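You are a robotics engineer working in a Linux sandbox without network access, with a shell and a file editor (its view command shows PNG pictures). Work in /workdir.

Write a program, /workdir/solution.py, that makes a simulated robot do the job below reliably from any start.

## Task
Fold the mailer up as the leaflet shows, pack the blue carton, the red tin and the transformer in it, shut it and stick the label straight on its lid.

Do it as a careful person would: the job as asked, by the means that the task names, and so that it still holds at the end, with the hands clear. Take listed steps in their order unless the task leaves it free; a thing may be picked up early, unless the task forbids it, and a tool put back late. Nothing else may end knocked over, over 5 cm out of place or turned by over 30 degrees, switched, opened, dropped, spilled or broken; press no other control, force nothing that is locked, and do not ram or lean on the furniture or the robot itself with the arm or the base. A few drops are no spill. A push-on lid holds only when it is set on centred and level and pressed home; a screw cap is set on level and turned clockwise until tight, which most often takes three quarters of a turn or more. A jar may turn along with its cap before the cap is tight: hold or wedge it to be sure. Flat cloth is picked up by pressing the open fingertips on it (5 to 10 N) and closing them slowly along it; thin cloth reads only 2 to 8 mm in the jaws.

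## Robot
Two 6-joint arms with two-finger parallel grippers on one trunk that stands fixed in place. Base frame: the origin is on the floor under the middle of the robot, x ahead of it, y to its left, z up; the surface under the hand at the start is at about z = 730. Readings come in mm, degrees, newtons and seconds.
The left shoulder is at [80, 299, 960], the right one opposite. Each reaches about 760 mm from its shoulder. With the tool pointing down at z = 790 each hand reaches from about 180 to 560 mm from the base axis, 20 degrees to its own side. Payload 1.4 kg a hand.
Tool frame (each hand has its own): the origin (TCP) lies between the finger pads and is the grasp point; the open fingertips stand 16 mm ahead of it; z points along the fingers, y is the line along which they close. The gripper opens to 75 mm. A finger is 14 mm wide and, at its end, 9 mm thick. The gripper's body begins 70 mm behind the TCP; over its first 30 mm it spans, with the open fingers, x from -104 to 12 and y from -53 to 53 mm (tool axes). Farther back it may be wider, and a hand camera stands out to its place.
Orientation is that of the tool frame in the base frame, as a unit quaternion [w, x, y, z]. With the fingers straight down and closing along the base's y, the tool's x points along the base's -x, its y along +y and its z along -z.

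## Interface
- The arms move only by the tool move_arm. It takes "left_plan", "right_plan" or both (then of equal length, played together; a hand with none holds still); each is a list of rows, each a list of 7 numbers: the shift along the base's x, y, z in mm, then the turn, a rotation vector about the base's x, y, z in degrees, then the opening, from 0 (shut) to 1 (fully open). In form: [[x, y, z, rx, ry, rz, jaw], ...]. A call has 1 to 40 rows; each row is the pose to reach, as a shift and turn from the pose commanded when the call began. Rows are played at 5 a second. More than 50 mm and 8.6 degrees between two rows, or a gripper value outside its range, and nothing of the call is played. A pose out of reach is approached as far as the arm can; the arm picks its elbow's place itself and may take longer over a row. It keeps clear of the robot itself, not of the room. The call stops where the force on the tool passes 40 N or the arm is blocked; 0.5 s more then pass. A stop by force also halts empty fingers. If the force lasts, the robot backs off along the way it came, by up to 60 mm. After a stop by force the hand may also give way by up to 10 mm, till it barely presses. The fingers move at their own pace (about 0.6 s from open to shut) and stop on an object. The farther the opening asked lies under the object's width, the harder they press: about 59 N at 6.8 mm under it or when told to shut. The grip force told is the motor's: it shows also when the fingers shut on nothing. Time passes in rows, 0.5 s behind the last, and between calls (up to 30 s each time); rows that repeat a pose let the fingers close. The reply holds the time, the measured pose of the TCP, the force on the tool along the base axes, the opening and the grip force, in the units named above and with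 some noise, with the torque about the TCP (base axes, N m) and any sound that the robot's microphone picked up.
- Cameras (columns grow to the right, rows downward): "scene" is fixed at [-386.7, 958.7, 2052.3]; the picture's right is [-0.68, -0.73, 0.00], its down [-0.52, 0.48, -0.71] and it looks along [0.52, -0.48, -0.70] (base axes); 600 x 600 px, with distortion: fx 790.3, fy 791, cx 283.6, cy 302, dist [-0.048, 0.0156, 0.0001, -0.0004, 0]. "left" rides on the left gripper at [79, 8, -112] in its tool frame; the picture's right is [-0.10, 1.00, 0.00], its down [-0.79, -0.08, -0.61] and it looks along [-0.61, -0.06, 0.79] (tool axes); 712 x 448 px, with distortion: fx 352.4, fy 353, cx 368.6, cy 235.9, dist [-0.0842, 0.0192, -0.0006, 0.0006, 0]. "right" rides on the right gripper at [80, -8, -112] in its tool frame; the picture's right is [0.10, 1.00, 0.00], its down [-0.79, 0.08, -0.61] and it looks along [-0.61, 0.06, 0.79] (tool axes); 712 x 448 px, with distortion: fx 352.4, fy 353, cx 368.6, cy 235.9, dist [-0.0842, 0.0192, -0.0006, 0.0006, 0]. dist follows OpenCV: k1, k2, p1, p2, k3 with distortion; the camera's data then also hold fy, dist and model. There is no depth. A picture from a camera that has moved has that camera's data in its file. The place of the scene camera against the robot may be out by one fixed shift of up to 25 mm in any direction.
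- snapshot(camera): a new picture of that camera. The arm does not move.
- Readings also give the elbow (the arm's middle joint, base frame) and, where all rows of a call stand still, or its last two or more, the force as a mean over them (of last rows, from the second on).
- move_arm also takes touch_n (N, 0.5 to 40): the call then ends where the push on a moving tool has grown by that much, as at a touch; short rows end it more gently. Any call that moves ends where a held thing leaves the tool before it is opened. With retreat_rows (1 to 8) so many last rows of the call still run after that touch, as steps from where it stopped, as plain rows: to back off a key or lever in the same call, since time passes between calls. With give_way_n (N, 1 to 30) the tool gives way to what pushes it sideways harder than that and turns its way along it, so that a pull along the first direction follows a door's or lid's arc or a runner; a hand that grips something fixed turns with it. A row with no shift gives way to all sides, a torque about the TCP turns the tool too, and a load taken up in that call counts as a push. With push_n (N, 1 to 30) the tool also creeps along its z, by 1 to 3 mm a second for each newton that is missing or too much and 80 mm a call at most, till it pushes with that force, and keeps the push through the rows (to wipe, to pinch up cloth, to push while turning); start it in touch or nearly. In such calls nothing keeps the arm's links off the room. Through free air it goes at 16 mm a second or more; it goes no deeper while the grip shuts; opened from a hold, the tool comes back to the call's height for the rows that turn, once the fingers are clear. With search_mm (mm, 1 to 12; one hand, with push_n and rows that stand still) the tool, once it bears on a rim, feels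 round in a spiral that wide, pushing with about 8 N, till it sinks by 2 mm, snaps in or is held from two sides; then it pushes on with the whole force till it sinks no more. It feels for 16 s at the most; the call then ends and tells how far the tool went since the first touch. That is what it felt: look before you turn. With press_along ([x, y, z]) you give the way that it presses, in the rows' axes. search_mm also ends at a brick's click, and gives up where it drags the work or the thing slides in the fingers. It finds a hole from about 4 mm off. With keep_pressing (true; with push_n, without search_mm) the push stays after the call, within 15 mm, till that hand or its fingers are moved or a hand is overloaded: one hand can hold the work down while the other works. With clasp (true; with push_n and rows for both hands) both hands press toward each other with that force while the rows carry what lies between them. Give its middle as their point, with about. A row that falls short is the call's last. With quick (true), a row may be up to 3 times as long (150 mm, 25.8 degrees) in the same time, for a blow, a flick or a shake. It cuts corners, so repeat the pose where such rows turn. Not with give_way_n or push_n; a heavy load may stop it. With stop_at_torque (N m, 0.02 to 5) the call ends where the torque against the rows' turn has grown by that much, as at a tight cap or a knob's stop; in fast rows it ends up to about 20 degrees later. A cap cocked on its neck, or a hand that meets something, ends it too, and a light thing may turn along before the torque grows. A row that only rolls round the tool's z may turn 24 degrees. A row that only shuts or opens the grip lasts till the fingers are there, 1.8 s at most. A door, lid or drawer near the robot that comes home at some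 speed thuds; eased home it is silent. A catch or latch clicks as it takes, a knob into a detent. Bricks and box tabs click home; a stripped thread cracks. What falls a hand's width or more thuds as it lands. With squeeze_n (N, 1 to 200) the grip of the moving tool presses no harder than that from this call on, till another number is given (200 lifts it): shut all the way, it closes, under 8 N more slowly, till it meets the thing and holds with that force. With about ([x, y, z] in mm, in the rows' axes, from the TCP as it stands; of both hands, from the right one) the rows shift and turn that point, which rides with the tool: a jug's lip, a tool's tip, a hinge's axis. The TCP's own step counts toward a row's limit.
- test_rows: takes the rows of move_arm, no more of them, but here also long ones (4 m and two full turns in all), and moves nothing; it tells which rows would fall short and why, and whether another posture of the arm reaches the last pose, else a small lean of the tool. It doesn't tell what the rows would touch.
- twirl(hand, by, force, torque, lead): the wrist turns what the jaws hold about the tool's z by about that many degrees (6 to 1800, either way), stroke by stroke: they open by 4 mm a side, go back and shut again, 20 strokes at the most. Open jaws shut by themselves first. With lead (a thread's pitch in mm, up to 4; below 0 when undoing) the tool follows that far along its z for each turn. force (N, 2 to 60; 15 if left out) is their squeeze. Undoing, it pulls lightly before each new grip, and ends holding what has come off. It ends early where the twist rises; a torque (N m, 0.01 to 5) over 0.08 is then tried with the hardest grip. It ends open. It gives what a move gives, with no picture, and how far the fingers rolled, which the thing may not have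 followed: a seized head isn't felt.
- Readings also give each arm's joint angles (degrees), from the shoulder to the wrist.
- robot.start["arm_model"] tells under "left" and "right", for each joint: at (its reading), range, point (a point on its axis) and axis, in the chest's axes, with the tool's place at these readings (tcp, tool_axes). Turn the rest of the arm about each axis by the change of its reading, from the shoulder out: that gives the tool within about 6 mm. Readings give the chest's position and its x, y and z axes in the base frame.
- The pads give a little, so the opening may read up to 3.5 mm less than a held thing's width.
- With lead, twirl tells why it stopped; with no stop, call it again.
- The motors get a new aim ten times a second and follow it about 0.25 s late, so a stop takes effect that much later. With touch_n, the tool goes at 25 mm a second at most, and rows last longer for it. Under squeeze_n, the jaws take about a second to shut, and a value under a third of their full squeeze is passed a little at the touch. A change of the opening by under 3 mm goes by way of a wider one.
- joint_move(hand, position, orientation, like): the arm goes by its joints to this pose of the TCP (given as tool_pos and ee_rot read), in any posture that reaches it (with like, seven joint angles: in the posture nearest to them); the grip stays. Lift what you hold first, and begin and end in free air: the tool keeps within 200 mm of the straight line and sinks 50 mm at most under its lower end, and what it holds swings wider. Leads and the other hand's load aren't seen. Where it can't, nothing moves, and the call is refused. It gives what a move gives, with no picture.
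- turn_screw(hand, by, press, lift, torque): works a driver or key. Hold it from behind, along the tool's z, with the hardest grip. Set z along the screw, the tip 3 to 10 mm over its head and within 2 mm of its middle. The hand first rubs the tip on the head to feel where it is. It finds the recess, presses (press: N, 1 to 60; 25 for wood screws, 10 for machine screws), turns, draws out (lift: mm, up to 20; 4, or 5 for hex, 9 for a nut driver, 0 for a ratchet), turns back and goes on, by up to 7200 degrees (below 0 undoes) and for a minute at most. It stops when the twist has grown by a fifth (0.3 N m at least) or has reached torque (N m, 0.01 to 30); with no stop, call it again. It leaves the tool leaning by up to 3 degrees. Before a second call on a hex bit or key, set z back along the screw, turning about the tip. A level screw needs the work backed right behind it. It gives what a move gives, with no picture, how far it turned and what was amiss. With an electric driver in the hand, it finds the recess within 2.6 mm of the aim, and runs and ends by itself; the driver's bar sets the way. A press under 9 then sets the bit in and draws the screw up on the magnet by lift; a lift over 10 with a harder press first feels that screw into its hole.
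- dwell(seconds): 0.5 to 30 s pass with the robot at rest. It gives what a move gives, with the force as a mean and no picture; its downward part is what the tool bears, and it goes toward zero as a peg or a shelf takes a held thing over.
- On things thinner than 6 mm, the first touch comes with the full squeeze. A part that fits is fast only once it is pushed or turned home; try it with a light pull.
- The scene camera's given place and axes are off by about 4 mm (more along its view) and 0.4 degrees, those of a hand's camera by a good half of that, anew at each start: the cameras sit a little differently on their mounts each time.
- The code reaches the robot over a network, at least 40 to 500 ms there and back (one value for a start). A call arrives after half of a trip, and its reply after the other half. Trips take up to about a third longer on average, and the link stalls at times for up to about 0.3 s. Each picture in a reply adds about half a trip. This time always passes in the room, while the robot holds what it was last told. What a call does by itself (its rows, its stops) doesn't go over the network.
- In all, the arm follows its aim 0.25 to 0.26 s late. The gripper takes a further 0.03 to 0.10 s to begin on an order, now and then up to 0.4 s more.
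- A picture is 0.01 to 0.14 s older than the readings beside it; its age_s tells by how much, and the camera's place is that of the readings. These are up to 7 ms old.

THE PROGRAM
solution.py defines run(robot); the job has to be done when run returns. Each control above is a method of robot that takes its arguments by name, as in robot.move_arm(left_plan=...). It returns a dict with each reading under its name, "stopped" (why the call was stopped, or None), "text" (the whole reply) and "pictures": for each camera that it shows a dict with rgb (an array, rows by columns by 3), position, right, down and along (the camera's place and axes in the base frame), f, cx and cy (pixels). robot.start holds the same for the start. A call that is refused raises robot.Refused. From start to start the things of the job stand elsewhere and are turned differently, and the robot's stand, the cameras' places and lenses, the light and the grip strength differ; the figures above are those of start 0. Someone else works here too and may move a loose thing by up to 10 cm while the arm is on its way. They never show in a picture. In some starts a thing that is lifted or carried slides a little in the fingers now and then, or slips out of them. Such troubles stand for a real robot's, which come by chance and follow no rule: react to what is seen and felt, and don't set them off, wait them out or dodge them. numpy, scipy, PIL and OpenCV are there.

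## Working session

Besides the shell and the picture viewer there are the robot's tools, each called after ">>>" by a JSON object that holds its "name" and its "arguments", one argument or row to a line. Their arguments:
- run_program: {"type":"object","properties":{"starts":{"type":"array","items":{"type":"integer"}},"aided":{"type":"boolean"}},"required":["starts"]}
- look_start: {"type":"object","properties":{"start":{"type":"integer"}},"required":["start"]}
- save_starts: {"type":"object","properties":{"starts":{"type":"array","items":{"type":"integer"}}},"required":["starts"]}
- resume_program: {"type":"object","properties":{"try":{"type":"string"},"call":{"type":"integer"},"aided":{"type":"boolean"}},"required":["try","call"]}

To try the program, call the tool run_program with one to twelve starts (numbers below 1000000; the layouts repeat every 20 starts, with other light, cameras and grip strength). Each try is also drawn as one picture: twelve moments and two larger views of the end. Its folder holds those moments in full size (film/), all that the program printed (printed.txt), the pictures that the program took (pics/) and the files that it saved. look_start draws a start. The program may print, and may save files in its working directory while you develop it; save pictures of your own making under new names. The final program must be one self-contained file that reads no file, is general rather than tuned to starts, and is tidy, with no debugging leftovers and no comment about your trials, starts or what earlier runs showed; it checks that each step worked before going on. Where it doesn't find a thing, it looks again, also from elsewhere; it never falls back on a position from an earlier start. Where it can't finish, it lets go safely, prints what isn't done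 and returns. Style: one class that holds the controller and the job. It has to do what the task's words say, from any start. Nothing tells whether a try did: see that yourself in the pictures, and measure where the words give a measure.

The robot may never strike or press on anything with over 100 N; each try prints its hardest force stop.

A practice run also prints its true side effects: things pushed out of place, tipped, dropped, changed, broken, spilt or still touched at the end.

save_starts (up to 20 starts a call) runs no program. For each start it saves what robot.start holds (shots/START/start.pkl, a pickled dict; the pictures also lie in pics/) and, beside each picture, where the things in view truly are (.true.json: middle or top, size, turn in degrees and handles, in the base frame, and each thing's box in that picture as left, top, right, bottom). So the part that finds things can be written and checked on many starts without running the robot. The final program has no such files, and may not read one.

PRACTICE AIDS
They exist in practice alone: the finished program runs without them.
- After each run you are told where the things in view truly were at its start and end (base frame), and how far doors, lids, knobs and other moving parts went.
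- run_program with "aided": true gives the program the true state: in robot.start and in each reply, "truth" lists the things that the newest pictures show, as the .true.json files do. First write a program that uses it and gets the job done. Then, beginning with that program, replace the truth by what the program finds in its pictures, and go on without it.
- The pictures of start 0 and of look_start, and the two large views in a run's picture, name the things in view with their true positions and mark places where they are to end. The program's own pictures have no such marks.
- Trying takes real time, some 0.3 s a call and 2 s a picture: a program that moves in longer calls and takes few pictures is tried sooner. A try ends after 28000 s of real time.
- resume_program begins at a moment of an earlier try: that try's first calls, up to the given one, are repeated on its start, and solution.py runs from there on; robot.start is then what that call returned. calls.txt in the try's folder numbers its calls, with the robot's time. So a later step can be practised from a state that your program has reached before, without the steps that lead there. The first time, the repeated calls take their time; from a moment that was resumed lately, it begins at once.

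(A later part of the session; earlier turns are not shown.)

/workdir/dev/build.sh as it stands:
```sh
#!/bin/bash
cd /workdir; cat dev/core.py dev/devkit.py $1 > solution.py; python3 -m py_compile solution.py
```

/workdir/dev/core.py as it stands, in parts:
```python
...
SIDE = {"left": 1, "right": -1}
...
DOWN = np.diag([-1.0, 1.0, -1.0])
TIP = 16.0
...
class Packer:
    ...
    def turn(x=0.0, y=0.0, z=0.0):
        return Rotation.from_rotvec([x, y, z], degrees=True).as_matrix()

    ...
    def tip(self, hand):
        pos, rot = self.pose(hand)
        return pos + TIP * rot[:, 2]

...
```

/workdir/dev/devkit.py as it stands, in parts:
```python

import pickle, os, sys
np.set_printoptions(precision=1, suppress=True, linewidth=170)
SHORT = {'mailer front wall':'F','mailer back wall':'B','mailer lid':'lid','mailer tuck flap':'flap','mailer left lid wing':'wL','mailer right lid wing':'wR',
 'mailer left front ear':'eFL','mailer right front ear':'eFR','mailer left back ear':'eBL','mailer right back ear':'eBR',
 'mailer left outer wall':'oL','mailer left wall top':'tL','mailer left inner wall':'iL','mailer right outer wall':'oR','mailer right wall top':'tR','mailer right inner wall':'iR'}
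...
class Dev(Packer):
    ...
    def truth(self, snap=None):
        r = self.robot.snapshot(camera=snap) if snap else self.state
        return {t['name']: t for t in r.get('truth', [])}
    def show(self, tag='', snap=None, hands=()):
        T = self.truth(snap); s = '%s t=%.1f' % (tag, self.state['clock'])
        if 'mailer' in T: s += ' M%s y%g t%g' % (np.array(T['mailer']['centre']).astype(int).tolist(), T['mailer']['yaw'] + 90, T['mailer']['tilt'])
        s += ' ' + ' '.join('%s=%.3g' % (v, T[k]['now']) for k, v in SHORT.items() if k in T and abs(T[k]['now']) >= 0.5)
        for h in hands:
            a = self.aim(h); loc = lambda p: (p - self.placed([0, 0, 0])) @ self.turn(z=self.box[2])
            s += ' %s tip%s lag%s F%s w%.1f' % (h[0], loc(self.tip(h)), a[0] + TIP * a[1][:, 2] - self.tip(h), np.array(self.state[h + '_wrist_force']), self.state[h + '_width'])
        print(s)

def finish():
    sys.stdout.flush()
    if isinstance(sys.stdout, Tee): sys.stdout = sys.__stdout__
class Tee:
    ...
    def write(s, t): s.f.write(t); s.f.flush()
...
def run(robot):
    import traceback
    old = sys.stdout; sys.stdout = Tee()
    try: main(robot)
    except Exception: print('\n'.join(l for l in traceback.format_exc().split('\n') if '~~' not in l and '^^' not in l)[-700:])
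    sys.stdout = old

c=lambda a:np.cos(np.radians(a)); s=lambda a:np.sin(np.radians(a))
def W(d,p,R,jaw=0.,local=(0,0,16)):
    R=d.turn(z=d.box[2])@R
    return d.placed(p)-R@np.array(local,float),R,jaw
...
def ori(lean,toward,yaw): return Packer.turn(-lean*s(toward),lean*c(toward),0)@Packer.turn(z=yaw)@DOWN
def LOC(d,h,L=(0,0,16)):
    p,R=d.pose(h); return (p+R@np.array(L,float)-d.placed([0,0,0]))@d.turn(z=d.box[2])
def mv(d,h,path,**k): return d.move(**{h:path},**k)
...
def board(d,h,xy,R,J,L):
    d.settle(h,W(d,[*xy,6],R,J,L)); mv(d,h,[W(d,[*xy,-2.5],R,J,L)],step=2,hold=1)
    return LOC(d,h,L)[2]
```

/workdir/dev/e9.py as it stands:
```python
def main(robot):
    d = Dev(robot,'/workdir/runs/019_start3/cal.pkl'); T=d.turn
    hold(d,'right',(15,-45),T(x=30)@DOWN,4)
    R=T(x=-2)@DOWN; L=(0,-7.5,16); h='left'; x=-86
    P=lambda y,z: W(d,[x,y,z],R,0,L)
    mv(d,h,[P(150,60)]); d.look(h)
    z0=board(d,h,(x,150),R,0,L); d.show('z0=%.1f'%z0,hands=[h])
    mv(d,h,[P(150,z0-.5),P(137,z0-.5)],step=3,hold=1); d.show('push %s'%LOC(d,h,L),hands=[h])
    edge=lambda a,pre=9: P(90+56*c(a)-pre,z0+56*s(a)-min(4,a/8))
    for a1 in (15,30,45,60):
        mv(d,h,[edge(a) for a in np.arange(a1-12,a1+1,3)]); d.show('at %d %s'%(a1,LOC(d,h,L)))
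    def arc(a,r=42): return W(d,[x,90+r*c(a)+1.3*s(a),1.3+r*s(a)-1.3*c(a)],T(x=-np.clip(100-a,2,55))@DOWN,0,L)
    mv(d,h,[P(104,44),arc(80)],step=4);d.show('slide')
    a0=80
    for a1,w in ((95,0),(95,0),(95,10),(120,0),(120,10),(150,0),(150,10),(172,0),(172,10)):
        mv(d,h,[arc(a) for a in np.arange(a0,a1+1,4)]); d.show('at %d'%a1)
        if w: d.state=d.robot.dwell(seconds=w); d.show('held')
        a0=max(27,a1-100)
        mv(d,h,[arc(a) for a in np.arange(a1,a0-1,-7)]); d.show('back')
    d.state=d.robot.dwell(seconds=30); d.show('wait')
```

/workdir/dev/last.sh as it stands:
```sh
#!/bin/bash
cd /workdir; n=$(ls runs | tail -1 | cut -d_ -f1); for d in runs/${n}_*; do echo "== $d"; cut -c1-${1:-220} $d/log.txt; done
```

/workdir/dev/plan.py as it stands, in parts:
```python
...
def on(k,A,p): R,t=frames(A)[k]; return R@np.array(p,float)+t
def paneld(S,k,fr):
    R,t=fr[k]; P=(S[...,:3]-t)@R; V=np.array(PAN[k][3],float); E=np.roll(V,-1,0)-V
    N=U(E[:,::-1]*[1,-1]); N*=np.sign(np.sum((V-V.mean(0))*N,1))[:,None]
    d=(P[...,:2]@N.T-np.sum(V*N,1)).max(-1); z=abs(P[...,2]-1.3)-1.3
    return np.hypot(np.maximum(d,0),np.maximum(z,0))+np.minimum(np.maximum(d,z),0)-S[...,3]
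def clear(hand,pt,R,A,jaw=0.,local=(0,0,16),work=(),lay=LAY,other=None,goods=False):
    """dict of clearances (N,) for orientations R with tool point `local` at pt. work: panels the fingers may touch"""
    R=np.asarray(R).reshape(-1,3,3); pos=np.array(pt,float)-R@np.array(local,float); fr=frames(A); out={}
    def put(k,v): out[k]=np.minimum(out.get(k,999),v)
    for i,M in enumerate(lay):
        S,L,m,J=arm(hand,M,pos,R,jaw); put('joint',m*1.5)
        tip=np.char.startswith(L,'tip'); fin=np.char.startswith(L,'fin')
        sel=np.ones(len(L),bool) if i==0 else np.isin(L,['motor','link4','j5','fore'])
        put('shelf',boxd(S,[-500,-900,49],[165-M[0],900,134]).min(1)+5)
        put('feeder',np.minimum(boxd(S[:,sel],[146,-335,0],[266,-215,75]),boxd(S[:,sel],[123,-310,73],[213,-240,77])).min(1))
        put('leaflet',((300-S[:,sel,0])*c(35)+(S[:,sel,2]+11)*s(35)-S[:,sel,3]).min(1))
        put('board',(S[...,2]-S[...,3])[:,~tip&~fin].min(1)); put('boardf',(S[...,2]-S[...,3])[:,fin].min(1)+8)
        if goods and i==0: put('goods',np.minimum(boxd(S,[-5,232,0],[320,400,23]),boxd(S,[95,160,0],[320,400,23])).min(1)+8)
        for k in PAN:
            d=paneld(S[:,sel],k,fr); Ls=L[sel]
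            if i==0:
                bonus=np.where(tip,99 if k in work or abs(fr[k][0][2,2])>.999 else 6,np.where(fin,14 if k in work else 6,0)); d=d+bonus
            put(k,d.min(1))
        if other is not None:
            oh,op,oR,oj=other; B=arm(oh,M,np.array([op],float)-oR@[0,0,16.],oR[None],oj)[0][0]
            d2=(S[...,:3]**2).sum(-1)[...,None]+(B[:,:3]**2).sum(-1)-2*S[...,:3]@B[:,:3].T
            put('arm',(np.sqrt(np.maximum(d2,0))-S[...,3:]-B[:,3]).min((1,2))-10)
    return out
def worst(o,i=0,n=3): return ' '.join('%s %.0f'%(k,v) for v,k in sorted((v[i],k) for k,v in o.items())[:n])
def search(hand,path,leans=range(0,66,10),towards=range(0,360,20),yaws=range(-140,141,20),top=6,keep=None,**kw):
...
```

>>> {"name": "resume_program", "arguments": {
  "try": "019_start3",
  "call": 38,
  "aided": true
}}

```text
start 3: the program ran to its end; ended at 228 s after 40 calls; force stops 0; side effects: spares box is still touched; picture: runs/023_start3/film.png
truly, at the start (base frame, mm): mailer middle [422.0, 54.0, 742.0], turned -89.0 degrees; blue carton middle [658.0, 344.0, 752.0], turned -112.0 degrees; mailer inside top [426.0, 54.0, 744.0], turned -89.0 degrees; red tin middle [689.0, 246.0, 751.0], turned 155.0 degrees; transformer middle [472.0, 356.0, 752.0], turned 133.0 degrees; label middle [595.0, -218.0, 816.0], turned -89.0 degrees; mailer left front ear middle [333.0, 169.0, 742.0], turned to -0.0 degrees (shut 90.0, open 0.0); mailer left inner wall middle [419.0, 241.0, 742.0], turned to -0.0 degrees (shut 90.0, open 0.0); mailer left wall top middle [419.0, 209.0, 742.0], turned to -0.0 degrees (shut 90.0, open 0.0); mailer left outer wall middle [420.0, 177.0, 742.0], turned to 0.0 degrees (shut 90.0, open 0.0); mailer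 front wall middle [334.0, 53.0, 742.0], turned to 0.0 degrees (shut 90.0, open 0.0); mailer left back ear middle [507.0, 172.0, 742.0], turned to 0.0 degrees (shut 90.0, open 0.0); mailer right inner wall middle [425.0, -132.0, 742.0], turned to -0.0 degrees (shut 90.0, open 0.0); mailer right wall top middle [425.0, -100.0, 742.0], turned to -0.0 degrees (shut 90.0, open 0.0); packing board middle [492.0, 56.0, 735.0], turned -89.0 degrees; mailer back wall middle [510.0, 56.0, 742.0], turned to -0.0 degrees (shut 90.0, open 0.0)
truly, at the end (base frame, mm): mailer middle [422.0, 56.0, 742.0], turned -89.0 degrees; blue carton middle [658.0, 344.0, 752.0], turned -112.0 degrees; mailer inside top [426.0, 57.0, 744.0], turned -89.0 degrees; red tin middle [689.0, 246.0, 751.0], turned 155.0 degrees; transformer middle [472.0, 357.0, 752.0], turned 133.0 degrees; label middle [595.0, -217.0, 816.0], turned -89.0 degrees; mailer left front ear middle [333.0, 139.0, 768.0], turned to 103.3 degrees (shut 90.0, open 0.0); mailer right outer wall middle [424.0, -66.0, 742.0], turned to 0.0 degrees (shut 90.0, open 0.0); packing board middle [492.0, 56.0, 735.0], turned -89.0 degrees; mailer back wall middle [510.0, 58.0, 742.0], turned to 0.0 degrees (shut 90.0, open 0.0); mailer left outer wall middle [419.0, 179.0, 742.0], turned to 0.0 degrees (shut 90.0, open 0.0); mailer right back ear middle [511.0, -58.0, 742.0], turned to 0.0 degrees (shut 90.0, open 0.0); mailer left wall top middle [418.0, 211.0, 742.0], turned to -0.0 degrees (shut 90.0, open 0.0); mailer right wall top middle [425.0, -98.0, 743.0], turned to -0.0 degrees (shut 90.0, open 0.0); mailer front wall middle [334.0, 55.0, 742.0], turned to 0.0 degrees (shut 90.0, open 0.0); mailer right front ear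 middle [337.0, -61.0, 742.0], turned to 0.0 degrees (shut 90.0, open 0.0)
truly, parts that move: mailer left front ear turns from 90 (shut) to 0 (open) degrees: -0 at the start, -0 to 171.7 on the way, 103.3 at the end; mailer left inner wall turns from 90 (shut) to 0 (open) degrees: -0 at the start, -0 to -0 on the way, -0 at the end; mailer left wall top turns from 90 (shut) to 0 (open) degrees: -0 at the start, -0 to -0 on the way, -0 at the end; mailer left outer wall turns from 90 (shut) to 0 (open) degrees: 0 at the start, 0 to 0 on the way, 0 at the end; mailer front wall turns from 90 (shut) to 0 (open) degrees: 0 at the start, 0 to 0 on the way, 0 at the end; mailer left back ear turns from 90 (shut) to 0 (open) degrees: 0 at the start, 0 to 0 on the way, 0 at the end; mailer right inner wall turns from 90 (shut) to 0 (open) degrees: -0 at the start, -0 to -0 on the way, -0 at the end; mailer right wall top turns from 90 (shut) to 0 (open) degrees: -0 at the start, -0 to -0 on the way, -0 at the end
```

```bash
cd /workdir; dev/last.sh 180 | sed 's/ t=[0-9.]* / /; s/M.*t0//' | tail -n +8 | paste -s
```

```text
slide  eFL=72.1	at 95  eFL=84.7	back  eFL=41.7	at 95  eFL=90.9	back  eFL=45.7	at 95  eFL=91	held  eFL=91.3	back  eFL=52.8	at 120  eFL=115	back  eFL=60	at 120  eFL=116	held  eFL=117	back  eFL=68.9	at 150  eFL=145	back  eFL=78.1	at 150  eFL=148	held  eFL=149	back  eFL=88.8	at 172  eFL=168	back  eFL=94.8	at 172  eFL=171	held  eFL=172	back  eFL=103	wait  eFL=103
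```

```bash
cd /workdir
python3 - <<'E'
t=open('dev/e9.py').read()
t=t.replace("((95,0),(95,0),(95,10),(120,0),(120,10),(150,0),(150,10),(172,0),(172,10))","((95,0),(95,20),(95,30),(95,30),(95,60),(95,60))")
t=t.replace("if w: d.state=d.robot.dwell(seconds=w); d.show('held')","for k in range(int(np.ceil(w/30))): d.state=d.robot.dwell(seconds=min(w,30))\n        d.show('held %d'%w,hands=[h])")
t=t.replace("    d.state=d.robot.dwell(seconds=30); d.show('wait')","""    mv(d,h,[P(150,90)])
    R=T(y=-2)@T(z=-90)@DOWN; L=(0,7.5,16); y=40
    for lean,pre,dz,st in ((2,9,-.5,3),(2,16,-.5,3),(2,16,-.5,1),(-3,14,-.5,3),(6,14,-.5,3)):
        R=T(y=-lean)@T(z=-90)@DOWN; P=lambda x,z: W(d,[x,y,z],R,0,L)
        mv(d,h,[P(-122,70)]); z0=board(d,h,(-121,y),R,0,L)
        mv(d,h,[P(-121,z0+dz),P(-117.5+pre,z0+dz)],step=3,hold=1); d.show('%s z0=%.1f push %s'%((lean,pre,st),z0,LOC(d,h,L)),hands=[h])
        mv(d,h,[P(-117.5+pre,z0+10)],step=st); d.show('up %s'%LOC(d,h,L),hands=[h])
        mv(d,h,[P(-124,z0+10)])
""")
open('dev/e9.py','w').write(t)
E
dev/build.sh dev/e9.py
```

```text
(no output)
```

>>> {"name": "resume_program", "arguments": {
  "try": "019_start3",
  "call": 38,
  "aided": true
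}}

```text
start 3: the program ran to its end; ended at 385 s after 80 calls; force stops 0; side effects: spares box is still touched; picture: runs/024_start3/film.png
truly, at the start (base frame, mm): mailer middle [422.0, 54.0, 742.0], turned -89.0 degrees; blue carton middle [658.0, 344.0, 752.0], turned -112.0 degrees; mailer inside top [426.0, 54.0, 744.0], turned -89.0 degrees; red tin middle [689.0, 246.0, 751.0], turned 155.0 degrees; transformer middle [472.0, 356.0, 752.0], turned 133.0 degrees; label middle [595.0, -218.0, 816.0], turned -89.0 degrees; mailer left front ear middle [333.0, 169.0, 742.0], turned to -0.0 degrees (shut 90.0, open 0.0); mailer left inner wall middle [419.0, 241.0, 742.0], turned to -0.0 degrees (shut 90.0, open 0.0); mailer left wall top middle [419.0, 209.0, 742.0], turned to -0.0 degrees (shut 90.0, open 0.0); mailer left outer wall middle [420.0, 177.0, 742.0], turned to 0.0 degrees (shut 90.0, open 0.0); mailer front wall middle [334.0, 53.0, 742.0], turned to 0.0 degrees (shut 90.0, open 0.0); mailer left back ear middle [507.0, 172.0, 742.0], turned to 0.0 degrees (shut 90.0, open 0.0); mailer right inner wall middle [425.0, -132.0, 742.0], turned to -0.0 degrees (shut 90.0, open 0.0); mailer right wall top middle [425.0, -100.0, 742.0], turned to -0.0 degrees (shut 90.0, open 0.0); packing board middle [492.0, 56.0, 735.0], turned -89.0 degrees; mailer back wall middle [510.0, 56.0, 742.0], turned to -0.0 degrees (shut 90.0, open 0.0)
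truly, at the end (base frame, mm): mailer middle [426.0, 60.0, 742.0], turned -91.0 degrees; blue carton middle [658.0, 344.0, 752.0], turned -112.0 degrees; mailer inside top [430.0, 60.0, 744.0], turned -91.0 degrees; red tin middle [689.0, 247.0, 751.0], turned 155.0 degrees; transformer middle [472.0, 357.0, 752.0], turned 133.0 degrees; label middle [595.0, -217.0, 816.0], turned -89.0 degrees; mailer front wall middle [338.0, 61.0, 743.0], turned to 0.7 degrees (shut 90.0, open 0.0); packing board middle [492.0, 56.0, 735.0], turned -89.0 degrees; mailer right outer wall middle [423.0, -63.0, 742.0], turned to 0.0 degrees (shut 90.0, open 0.0); mailer back wall middle [514.0, 58.0, 742.0], turned to 0.0 degrees (shut 90.0, open 0.0); mailer left front ear middle [342.0, 166.0, 764.0], turned to 54.5 degrees (shut 90.0, open 0.0); mailer right back ear middle [510.0, -58.0, 742.0], turned to 0.0 degrees (shut 90.0, open 0.0); mailer right wall top middle [423.0, -95.0, 743.0], turned to -0.0 degrees (shut 90.0, open 0.0); mailer right front ear middle [337.0, -55.0, 743.0], turned to 0.0 degrees (shut 90.0, open 0.0); mailer right inner wall middle [422.0, -127.0, 743.0], turned to -0.0 degrees (shut 90.0, open 0.0); mailer left outer wall middle [429.0, 182.0, 742.0], turned to 0.0 degrees (shut 90.0, open 0.0)
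truly, parts that move: mailer left front ear turns from 90 (shut) to 0 (open) degrees: -0 at the start, -0 to 94.1 on the way, 54.5 at the end; mailer left inner wall turns from 90 (shut) to 0 (open) degrees: -0 at the start, -0 to -0 on the way, -0 at the end; mailer left wall top turns from 90 (shut) to 0 (open) degrees: -0 at the start, -0 to -0 on the way, -0 at the end; mailer left outer wall turns from 90 (shut) to 0 (open) degrees: 0 at the start, 0 to 0 on the way, 0 at the end; mailer front wall turns from 90 (shut) to 0 (open) degrees: 0 at the start, 0 to 5.1 on the way, 0.7 at the end; mailer left back ear turns from 90 (shut) to 0 (open) degrees: 0 at the start, 0 to 0 on the way, 0 at the end; mailer right inner wall turns from 90 (shut) to 0 (open) degrees: -0 at the start, -0 to -0 on the way, -0 at the end; mailer right wall top turns from 90 (shut) to 0 (open) degrees: -0 at the start, -0 to -0 on the way, -0 at the end
```

```bash
cd /workdir; dev/last.sh 180 | sed 's/ t=[0-9.]* / /; s/M.*t0//; s/l tip\[[^]]*\]//' | tail -n +9 | grep -v '^at'
```

```text
held 0  eFL=85.7  lag[ 2.8 -3.3 -1.1] F[-4.3  2.2  2.4] w0.0
back  eFL=42.3
held 20  eFL=91.7  lag[-0.1 -1.8 -0.5] F[-1.5  1.3  0.7] w0.0
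back  eFL=53.2
held 30  eFL=92.3  lag[-0.3 -2.  -0.8] F[-0.7  1.7 -0.1] w0.0
back  eFL=53.6
held 30  eFL=92.4  lag[ 0.3 -2.1  0. ] F[-0.6  1.2  1.2] w0.0
back  eFL=53.6
held 60  eFL=92.3  lag[ 0.  -2.8  0. ] F[-0.2  0.   0.4] w0.0
back  eFL=53.6
held 60  eFL=94.1  lag[ 0.3 -1.7  0. ] F[-0.2 -0.1  0.8] w0.0
back  eFL=54.7
(2, 9, 3) z0=0.9 push [-118.3   41.     1.1]  eFL=54.7  lag[ 9.8 -0.7 -0.9] F[-4.2  0.6  3.6] w0.0
up [-115.7   41.2    7.6]  F=3.9 eFL=54.7  lag[ 7.2 -1.   3.1] F[-1.9  0.9 -3.2] w0.0
(2, 16, 3) z0=1.1 push [-115.2   41.2    0.8]  eFL=54.7  lag[13.7 -0.8 -0.6] F[-4.9 -0.8  4.8] w0.0
up [-112.    43.4    8.6]  F=5.1 eFL=54.6  lag[10.6 -3.1  2.2] F[-1.9  0.3 -3.4] w0.0
(2, 16, 1) z0=1.0 push [-112.2   41.3    1.1]  eFL=54.5  lag[10.7 -1.  -1. ] F[-5.   0.7  1.4] w0.0
up [-111.2   41.9    8.4]  F=4.8 eFL=54.5  lag[ 9.7 -1.6  2.3] F[-0.7 -1.6 -1.3] w0.0
(-3, 14, 3) z0=0.6 push [-111.1   39.9    1. ]  eFL=54.5  lag[ 7.5  0.4 -1.1] F[-4.5 -0.1  2.3] w0.0
up [-107.9   41.3    9.4]  F=0.9 eFL=54.5  lag[ 4.4 -1.1  1. ] F[-0.3 -0.7 -2.1] w0.0
(6, 14, 3) z0=1.7 push [-118.8   41.     1.2]  F=0.9 eFL=54.5  lag[15.3 -0.5 -0.4] F[-6.6 -0.7  8.1] w0.0
up [-107.4   40.8   10.6]  F=0.7 eFL=54.5  lag[ 3.9 -0.7  1. ] F[ 0.4  0.9 -2. ] w0.0
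```

```bash
cd /workdir
sed -i 's/np.where(fin,14 if k in work else 6,0)/np.where(fin,7,0)/' dev/plan.py
cat > /tmp/t.py <<'E'
import sys;sys.path.insert(0,'/workdir/dev')
from plan import *
import plan
LAY2=[(350,50),(350,175),(380,175),(380,110),(425,55)]
fine=dict(leans=range(30,71,5),towards=range(0,360,10),yaws=range(-180,180,15))
for h,g,k in(('left',1,'L'),('right',-1,'R')):
    for pt in([-25,50*g,7],[-35,60*g,7]):
        print('holder',h,pt); search(h,[(pt,dict(B=135))],work=['floor'],top=3,**fine)
E
time python3 /tmp/t.py | paste - - - -
```

```text
holder left [-25, 50, 7]	   (30, 30, 0) lid -2 B -1 wL 2	   (40, 30, -90) lid -2 joint 1 B 2	   (35, 30, 45) B -2 lid -2 wL -2
holder left [-35, 60, 7]	   (30, 10, -15) lid -2 B -2 joint -1	   (30, 10, -30) B -3 lid -2 joint -2	   (40, 40, 0) B -3 lid -2 eBL -2
holder right [-25, -50, 7]	   (40, 310, -15) eBR -3 wR -2 B -2	   (35, 300, 15) wR -3 lid -3 B -2	   (50, 300, 60) wR -3 B -1 lid -1
holder right [-35, -60, 7]	   (40, 310, 60) wR -3 lid -3 eBR 5	   (30, 300, 30) lid -4 wR -3 B 4	   (30, 310, 30) lid -4 wR -2 joint 1
real	0m17.033s
user	0m15.246s
sys	0m1.844s
```

```bash
cd /workdir; cat > /tmp/t.py <<'E'
import sys;sys.path.insert(0,'/workdir/dev')
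from plan import *
fine=dict(leans=range(30,71,5),towards=range(0,360,10),yaws=range(-180,180,15))
for h,g,k in(('left',1,'L'),('right',-1,'R')):
    for pt in([-25,50*g,7],):
      for b in (110,120):
        print('holder',h,b); search(h,[(pt,dict(B=b))],work=['floor'],top=2,**fine)
    tw=[t%360 for t in range(g*50,g*171,g*10)]
    for jaw,e in((1,32),(0,52),(0,60)):
        loc=(0,g*(37.5*jaw+3.7),12.2); A={'eB'+k:e}
        print('scoop',h,jaw,e); search(h,[([92,g*150,4.5],{}),([92,g*84,4.5],{**A,'B':8})],work=['B','eB'+k],top=2,jaw=jaw,local=loc,goods=True,leans=range(30,76,5),towards=tw,yaws=range(-90,91,10))
    for a in (30,60,90,120):
        A={'B':a,'eB'+k:10}
        for jaw in(0,1):
          print('raise',h,a,jaw); search(h,[(on('B',A,[105,g*82,-7]),A)],work=['B','eB'+k],top=2,jaw=jaw,local=(0,g*(37.5*jaw+3.7)*jaw,12),leans=range(30,91,10),towards=tw,yaws=range(-120,121,15),goods=True)
E
time python3 /tmp/t.py | paste - - -
```

```text
holder left 110	   (35, 130, 75) floor 14 wL 16 joint 18	   (30, 210, -105) flap 14 shelf 14 floor 15
holder left 120	   (40, 140, 75) joint 9 wL 10 shelf 13	   (55, 110, -105) joint 8 iL 8 flap 9
scoop left 1 32	   (30, 170, -10) eBL 12 goods 12 B 13	   (35, 170, -10) eBL 12 B 12 goods 13
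scoop left 0 52	   (30, 170, -10) eBL 10 goods 12 B 13	   (30, 170, 0) goods 10 eBL 11 B 13
scoop left 0 60	   (30, 170, 0) eBL 10 goods 10 B 13	   (30, 170, -10) eBL 9 goods 12 B 13
raise left 30 0	   (30, 170, -90) B 7 eBL 9 lid 10	   (30, 170, -105) B 7 eBL 8 lid 10
raise left 30 1	   (30, 160, -45) B 7 lid 7 wL 8	   (40, 170, 30) B 7 lid 7 eBL 7
raise left 60 0	   (60, 170, -75) B 7 eBL 7 joint 7	   (50, 170, -120) B 6 eBL 7 lid 8
raise left 60 1	   (80, 100, -30) eBL 6 B 10 joint 12	   (80, 100, -15) eBL 6 B 9 joint 12
raise left 90 0	   (50, 80, 15) eBL 9 lid 10 B 10	   (50, 80, 30) eBL 8 goods 8 B 9
raise left 90 1	   (60, 90, 30) eBL 7 B 9 lid 11	   (50, 90, 60) eBL 7 wL 7 B 8
raise left 120 0	   (30, 70, 0) lid 13 wL 13 eBL 15	   (40, 70, 0) lid 13 wL 13 eBL 15
raise left 120 1	   (30, 60, 90) eBL 16 lid 16 wL 16	   (40, 70, 75) lid 15 wL 16 eBL 16
holder right 110	   (30, 190, 90) shelf 20 floor 20 flap 23	   (35, 200, 75) floor 19 shelf 21 lid 21
holder right 120	   (50, 240, 105) shelf 11 flap 11 wR 15	   (55, 250, 105) iR 8 flap 9 lid 9
scoop right 1 32	   (30, 190, -10) B 12 joint 13 eBR 13	   (30, 190, -20) B 12 eBR 13 lid 16
scoop right 0 52	   (30, 190, -10) eBR 11 B 12 boardf 20	   (30, 190, 0) eBR 11 B 13 boardf 20
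scoop right 0 60	   (30, 190, -10) eBR 10 B 12 boardf 20	   (30, 190, 0) eBR 10 B 13 boardf 20
raise right 30 0	   (30, 190, 90) B 7 eBR 9 lid 10	   (30, 190, 105) B 7 eBR 8 lid 10
raise right 30 1	   (30, 200, 45) B 7 lid 7 wR 8	   (40, 190, -30) B 7 lid 7 eBR 7
raise right 60 0	   (60, 190, 90) B 7 eBR 8 wR 9	   (60, 190, 105) B 7 eBR 8 lid 10
raise right 60 1	   (80, 270, 30) eBR 9 B 11 wR 11	   (80, 270, 45) iR 8 board 10 eBR 10
raise right 90 0	   (60, 280, 0) feeder 9 lid 9 eBR 10	   (50, 280, -15) eBR 9 lid 10 B 10
raise right 90 1	   (80, 280, 60) wR 12 board 12 eBR 12	   (70, 280, 0) eBR 10 B 12 lid 13
raise right 120 0	   (60, 290, 75) lid 12 eBR 13 wR 14	   (50, 280, 0) lid 12 eBR 13 wR 13
raise right 120 1	   (60, 290, 30) joint 15 lid 15 eBR 15	   (50, 280, -60) lid 14 eBR 15 B 15
real	0m46.733s
user	0m44.822s
sys	0m2.096s
```

```bash
cd /workdir; python3 - <<'E'
t=open('dev/plan.py').read()
t=t.replace("def paneld(S,k,fr):","def paneld(S,k,fr,side=None):")
t=t.replace("z=abs(P[...,2]-1.3)-1.3\n","z=abs(P[...,2]-1.3)-1.3\n    if side is not None: z=np.where((side!=0)&(z<25),side*(P[...,2]-1.3)-1.3,z)\n")
t=t.replace("""            d=paneld(S[:,sel],k,fr); Ls=L[sel]
            if i==0:
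                bonus=np.where(tip,99 if k in work or abs(fr[k][0][2,2])>.999 else 6,np.where(fin,7,0)); d=d+bonus
""","""            if i==0:
                mine=(tip|fin)&(np.char.endswith(L,'-+'[int(local[1]>0)]) if jaw>.2 else True)
                d=paneld(S,k,fr,mine*work[k] if k in work else None)
                d=d+np.where(tip,14 if k in work or abs(fr[k][0][2,2])>.999 else 6,np.where(fin,7,0))
            else: d=paneld(S[:,sel],k,fr)
""")
open('dev/plan.py','w').write(t)
E
cat > /tmp/t.py <<'E'
import sys;sys.path.insert(0,'/workdir/dev')
from plan import *
for h,g,k in(('left',1,'L'),('right',-1,'R')):
    tw=[t%360 for t in range(g*50,g*171,g*10)]; wk={'B':-1,'eB'+k:-1}
    for jaw,e in((1,32),(0,55)):
        loc=(0,g*(37.5*jaw+3.7),12.2)
        print('scoop',h,jaw,e); search(h,[([92,g*150,4.5],{}),([92,g*84,4.5],{'eB'+k:e,'B':14})],work=wk,top=2,jaw=jaw,local=loc,goods=True,leans=range(30,76,5),towards=tw,yaws=range(-90,91,10))
        for a in (30,50,70,90,120):
          A={'B':a,'eB'+k:e if a<60 else 20}
          print('raise',h,a,jaw); search(h,[(on('B',A,[105,g*84,-6]),A)],work=wk,top=2,jaw=jaw,local=loc,leans=range(30,91,10),towards=tw,yaws=range(-120,121,15),goods=True)
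E
time python3 /tmp/t.py | paste - - -
```

```text
scoop left 1 32	   (70, 130, 10) goods 1 eBL 1 B 7	   (70, 130, 20) goods 0 eBL 2 B 7
raise left 30 1	   (80, 100, -15) goods 8 wL 9 eBL 9	   (80, 110, 0) goods 7 eBL 8 B 10
raise left 50 1	   (80, 100, -30) wL 9 eBL 9 iL 10	   (80, 100, -15) eBL 9 B 11 joint 12
raise left 70 1	   (80, 100, -30) eBL 8 B 11 joint 12	   (80, 100, -15) eBL 7 B 11 joint 12
raise left 90 1	   (60, 90, 30) eBL 8 B 10 lid 10	   (80, 100, -30) eBL 7 B 11 wL 12
raise left 120 1	   (30, 60, 90) lid 15 B 15 wL 16	   (30, 70, 90) lid 15 B 15 wL 16
scoop left 0 55	   (55, 90, -10) eBL -4 goods -3 B 2	   (55, 90, 0) goods -5 eBL -4 B 3
raise left 30 0	   (30, 70, 105) eBL 1 B 1 wL 1	   (40, 100, 45) B 0 eBL 0 wL 3
raise left 50 0	   (50, 110, 45) eBL 2 B 2 wL 5	   (60, 100, 15) eBL 2 wL 2 B 4
raise left 70 0	   (50, 100, 90) eBL 2 goods 4 wL 6	   (40, 90, 105) wL 2 eBL 3 B 4
raise left 90 0	   (50, 80, 30) eBL 9 B 10 lid 10	   (50, 80, 15) lid 9 eBL 9 wL 9
raise left 120 0	   (30, 50, 90) B 15 lid 16 wL 16	   (30, 60, 90) lid 15 B 15 wL 16
scoop right 1 32	   (70, 230, -10) eBR 1 feeder 2 B 7	   (70, 230, -20) feeder 1 eBR 2 B 7
raise right 30 1	   (70, 270, 15) wR 7 eBR 8 feeder 11	   (80, 250, 0) feeder 7 eBR 8 B 10
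raise right 50 1	   (80, 270, 30) feeder 9 eBR 11 B 13	   (80, 260, 30) wR 9 eBR 9 iR 10
raise right 70 1	   (80, 270, 45) eBR 10 wR 12 B 13	   (80, 270, 30) eBR 10 wR 12 B 12
raise right 90 1	   (80, 280, 60) board 12 wR 12 joint 13	   (70, 280, 0) eBR 11 lid 13 B 13
raise right 120 1	   (60, 290, 30) B 13 lid 14 eBR 16	   (70, 280, 30) B 13 eBR 13 lid 14
scoop right 0 55	   (65, 230, -20) eBR -6 iR -5 feeder -4	   (65, 230, -10) eBR -6 feeder -5 iR -2
raise right 30 0	   (50, 280, 60) eBR -0 B 1 joint 2	   (60, 270, 45) eBR -0 wR 2 B 4
raise right 50 0	   (70, 270, 45) wR 1 eBR 3 board 4	   (70, 260, 30) eBR 1 wR 3 B 6
raise right 70 0	   (70, 280, 30) wR 2 feeder 3 eBR 3	   (70, 270, 15) eBR 2 feeder 3 wR 6
raise right 90 0	   (50, 280, -45) eBR 9 B 10 feeder 10	   (50, 280, -15) lid 9 eBR 9 wR 9
raise right 120 0	   (30, 300, -60) lid 14 wR 15 B 16	   (40, 290, -60) lid 14 wR 15 B 16
real	0m24.856s
user	0m23.921s
sys	0m1.067s
```

```bash
cd /workdir; python3 - <<'E'
t=open('dev/devkit.py').read()
t=t.replace("import pickle, os, sys","import pickle, os, sys, time")
t=t.replace("""    def show(self, tag='', snap=None, hands=()):
        T = self.truth(snap); s = '%s t=%.1f' % (tag, self.state['clock'])
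        if 'mailer' in T: s += ' M%s y%g t%g' % (np.array(T['mailer']['centre']).astype(int).tolist(), T['mailer']['yaw'] + 90, T['mailer']['tilt'])
""","""    def show(self, tag='', snap=None, hands=()):
        T = self.truth(snap); s = '%s #%d' % (tag, self.robot.n)
        if 'mailer' in T:
            m = (*np.array(T['mailer']['centre']).astype(int).tolist(), T['mailer']['yaw'] + 90, T['mailer']['tilt'])
            if m != getattr(self, 'lastm', None): s += ' M(%d,%d,%d) y%g t%g' % m
            self.lastm = m
""")
t=t.replace("abs(T[k]['now']) >= 0.5)","abs(T[k]['now'] - self.__dict__.setdefault('lasta', {}).get(k, 0)) >= 0.7)\n        self.lasta.update({k: T[k]['now'] for k in SHORT if k in T and abs(T[k]['now'] - self.lasta.get(k, 0)) >= 0.7})")
t=t.replace("s += ' %s tip%s lag%s F%s w%.1f' % (h[0], loc(self.tip(h)), a[0] + TIP * a[1][:, 2] - self.tip(h), np.array(self.state[h + '_wrist_force']), self.state[h + '_width'])",
 "s += ' %s lag%s F%s' % (h[0], a[0] + TIP * a[1][:, 2] - self.tip(h), np.array(self.state[h + '_wrist_force']))")
t=t.replace("        print(s)\n","        print(s)\n        self.ncalls = self.robot.n\n        if not snap: pickle.dump({k: v for k, v in self.__dict__.items() if k not in ('robot', 'state', 'views')}, open('s%d.pkl' % self.ncalls, 'wb'))\n")
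t=t.replace("    try: main(robot)\n","    t0 = time.time()\n    try: main(robot)\n").replace("    sys.stdout = old\n","    print('real %.0f s' % (time.time() - t0)); sys.stdout = old\n")
t+='''
from scipy.spatial.transform import Slerp
def mixR(keys,a):
    xs=sorted(keys); return Slerp(xs,Rotation.from_matrix([keys[x] for x in xs]))(np.clip(a,xs[0],xs[-1])).as_matrix()
def ear_lift(d,h,x,top=45):
    g=SIDE[h]; R=d.turn(x=-2*g)@d.turn(y=-10)@DOWN; L=(0,-7.5*g,16+1.2)
    P=lambda y,z: W(d,[x,g*y,z],R,0,L)
    mv(d,h,[P(150,70)]); z0=board(d,h,(x,g*150),R,0,L)
    mv(d,h,[P(150,z0-.5),P(137,z0-.5)],step=3,hold=1); d.show('z0=%.1f push %s'%(z0,LOC(d,h,L)))
    mv(d,h,[P(90+56*c(a)-9,z0+56*s(a)-min(4,a/8)) for a in np.arange(3,top+1,3)]); d.show('ear up')
    mv(d,h,[P(155,56*s(top)-4),P(160,70)]); d.show('released')
    return z0
'''
open('dev/devkit.py','w').write(t)
E
cat > /tmp/t.py <<'E'
import sys;sys.path.insert(0,'/workdir/dev')
from plan import *
h,g,k='right',-1,'R'
loc=(0,g*41.2,12.2); wk={'B':-1,'eBR':-1}; oth=('left',[-25,50,7],ori(40,140,75),0)
print(worst(clear('left',[-25,50,7],ori(40,140,75),{'B':120},work={'floor':1})))
for pt,A,o in (([92,-150,4.5],{},(68,235,-10)),([92,-84,4.5],{'eBR':32,'B':14},(68,240,-5))):
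    print(worst(clear(h,pt,ori(*o),A,jaw=1,local=loc,work=wk,other=oth),n=4))
for a,o in ((30,(72,265,15)),(50,(78,270,30)),(70,(78,270,30)),(90,(72,278,30)),(120,(68,282,30))):
    A={'B':a,'eBR':30 if a<60 else 15}; print(a,worst(clear(h,on('B',A,[105,-84,-6]),ori(*o),A,jaw=1,local=loc,work=wk,other=oth),n=4))
LAY2=[(365,50),(365,175),(380,175),(425,55)]
for h,g,k in(('right',-1,'R'),('left',1,'L')):
  tw=[t%360 for t in range(g*50,g*171,g*10)]; wk={'F':-1,'eF'+k:-1};loc=(0,g*41.2,12.2)
  print('scoop',h); search(h,[([-92,g*150,4.5],{'B':72}),([-92,g*84,4.5],{'eF'+k:32,'F':14,'B':72})],work=wk,top=2,jaw=1,local=loc,goods=True,leans=range(50,76,5),towards=tw,yaws=range(-90,91,10),lay=LAY2)
  for a in (30,60,90,120,145):
    A={'F':a,'eF'+k:30 if a<60 else 15 if a<100 else 0,'B':72}
    print('raise',h,a); search(h,[(on('F',A,[-105,g*84,-6]),A)],work=wk,top=2,jaw=1,local=loc,leans=range(30,91,10),towards=tw,yaws=range(-120,121,15),goods=True,lay=LAY2)
E
time python3 /tmp/t.py | awk 'NR<9{print;next}{printf "%s%s",$0,((NR-8)%3?" ":"\n")}'
```

```text
joint 9 wL 10 shelf 13
feeder -11 boardf 11 eBR 13 iR 18
eBR 3 B 8 boardf 11 oR 18
30 wR 5 eBR 8 B 11 lid 12
50 eBR 10 wR 12 B 12 lid 13
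70 wR 9 eBR 9 B 12 lid 14
90 wR -4 lid 1 eBR 11 B 13
120 B 13 eBR 13 lid 14 wR 16
scoop right    (65, 270, -10) eFR 4 oR 6 tR 6    (75, 270, 0) eFR 4 shelf 6 oR 6
raise right 30    (60, 250, -45) shelf 7 eFR 7 F 8    (60, 260, -30) shelf 6 eFR 7 F 9
raise right 60    (60, 230, -60) joint 8 eFR 11 F 14    (60, 220, -60) shelf 7 joint 10 eFR 11
raise right 90    (60, 220, -60) joint 13 eFR 13 F 14    (40, 230, 75) shelf 12 F 13 eFR 13
raise right 120    (40, 240, 60) F 16 eFR 17 shelf 30    (40, 230, 60) F 16 eFR 17 shelf 21
raise right 145    (40, 190, -30) F 16 eFR 18 shelf 26    (30, 250, 45) F 16 eFR 17 floor 40
scoop left    (60, 90, 10) eFL 3 goods 8 F 10    (70, 90, 0) eFL 3 board 6 shelf 6
raise left 30    (60, 120, 60) eFL 7 F 8 boardf 9    (60, 110, 45) shelf 7 eFL 7 F 8
raise left 60    (60, 120, 75) eFL 12 F 12 board 14    (40, 150, 75) joint 10 eFL 11 F 11
raise left 90    (40, 130, 90) F 16 eFL 16 joint 16    (50, 120, 90) eFL 16 F 16 joint 20
raise left 120    (40, 120, -60) F 16 eFL 17 joint 23    (30, 130, -75) F 16 eFL 17 joint 19
raise left 145    (40, 170, 30) F 16 eFL 18 joint 24    (30, 110, -45) F 16 eFL 17 floor 40
real	0m11.234s
user	0m10.071s
sys	0m1.324s
```

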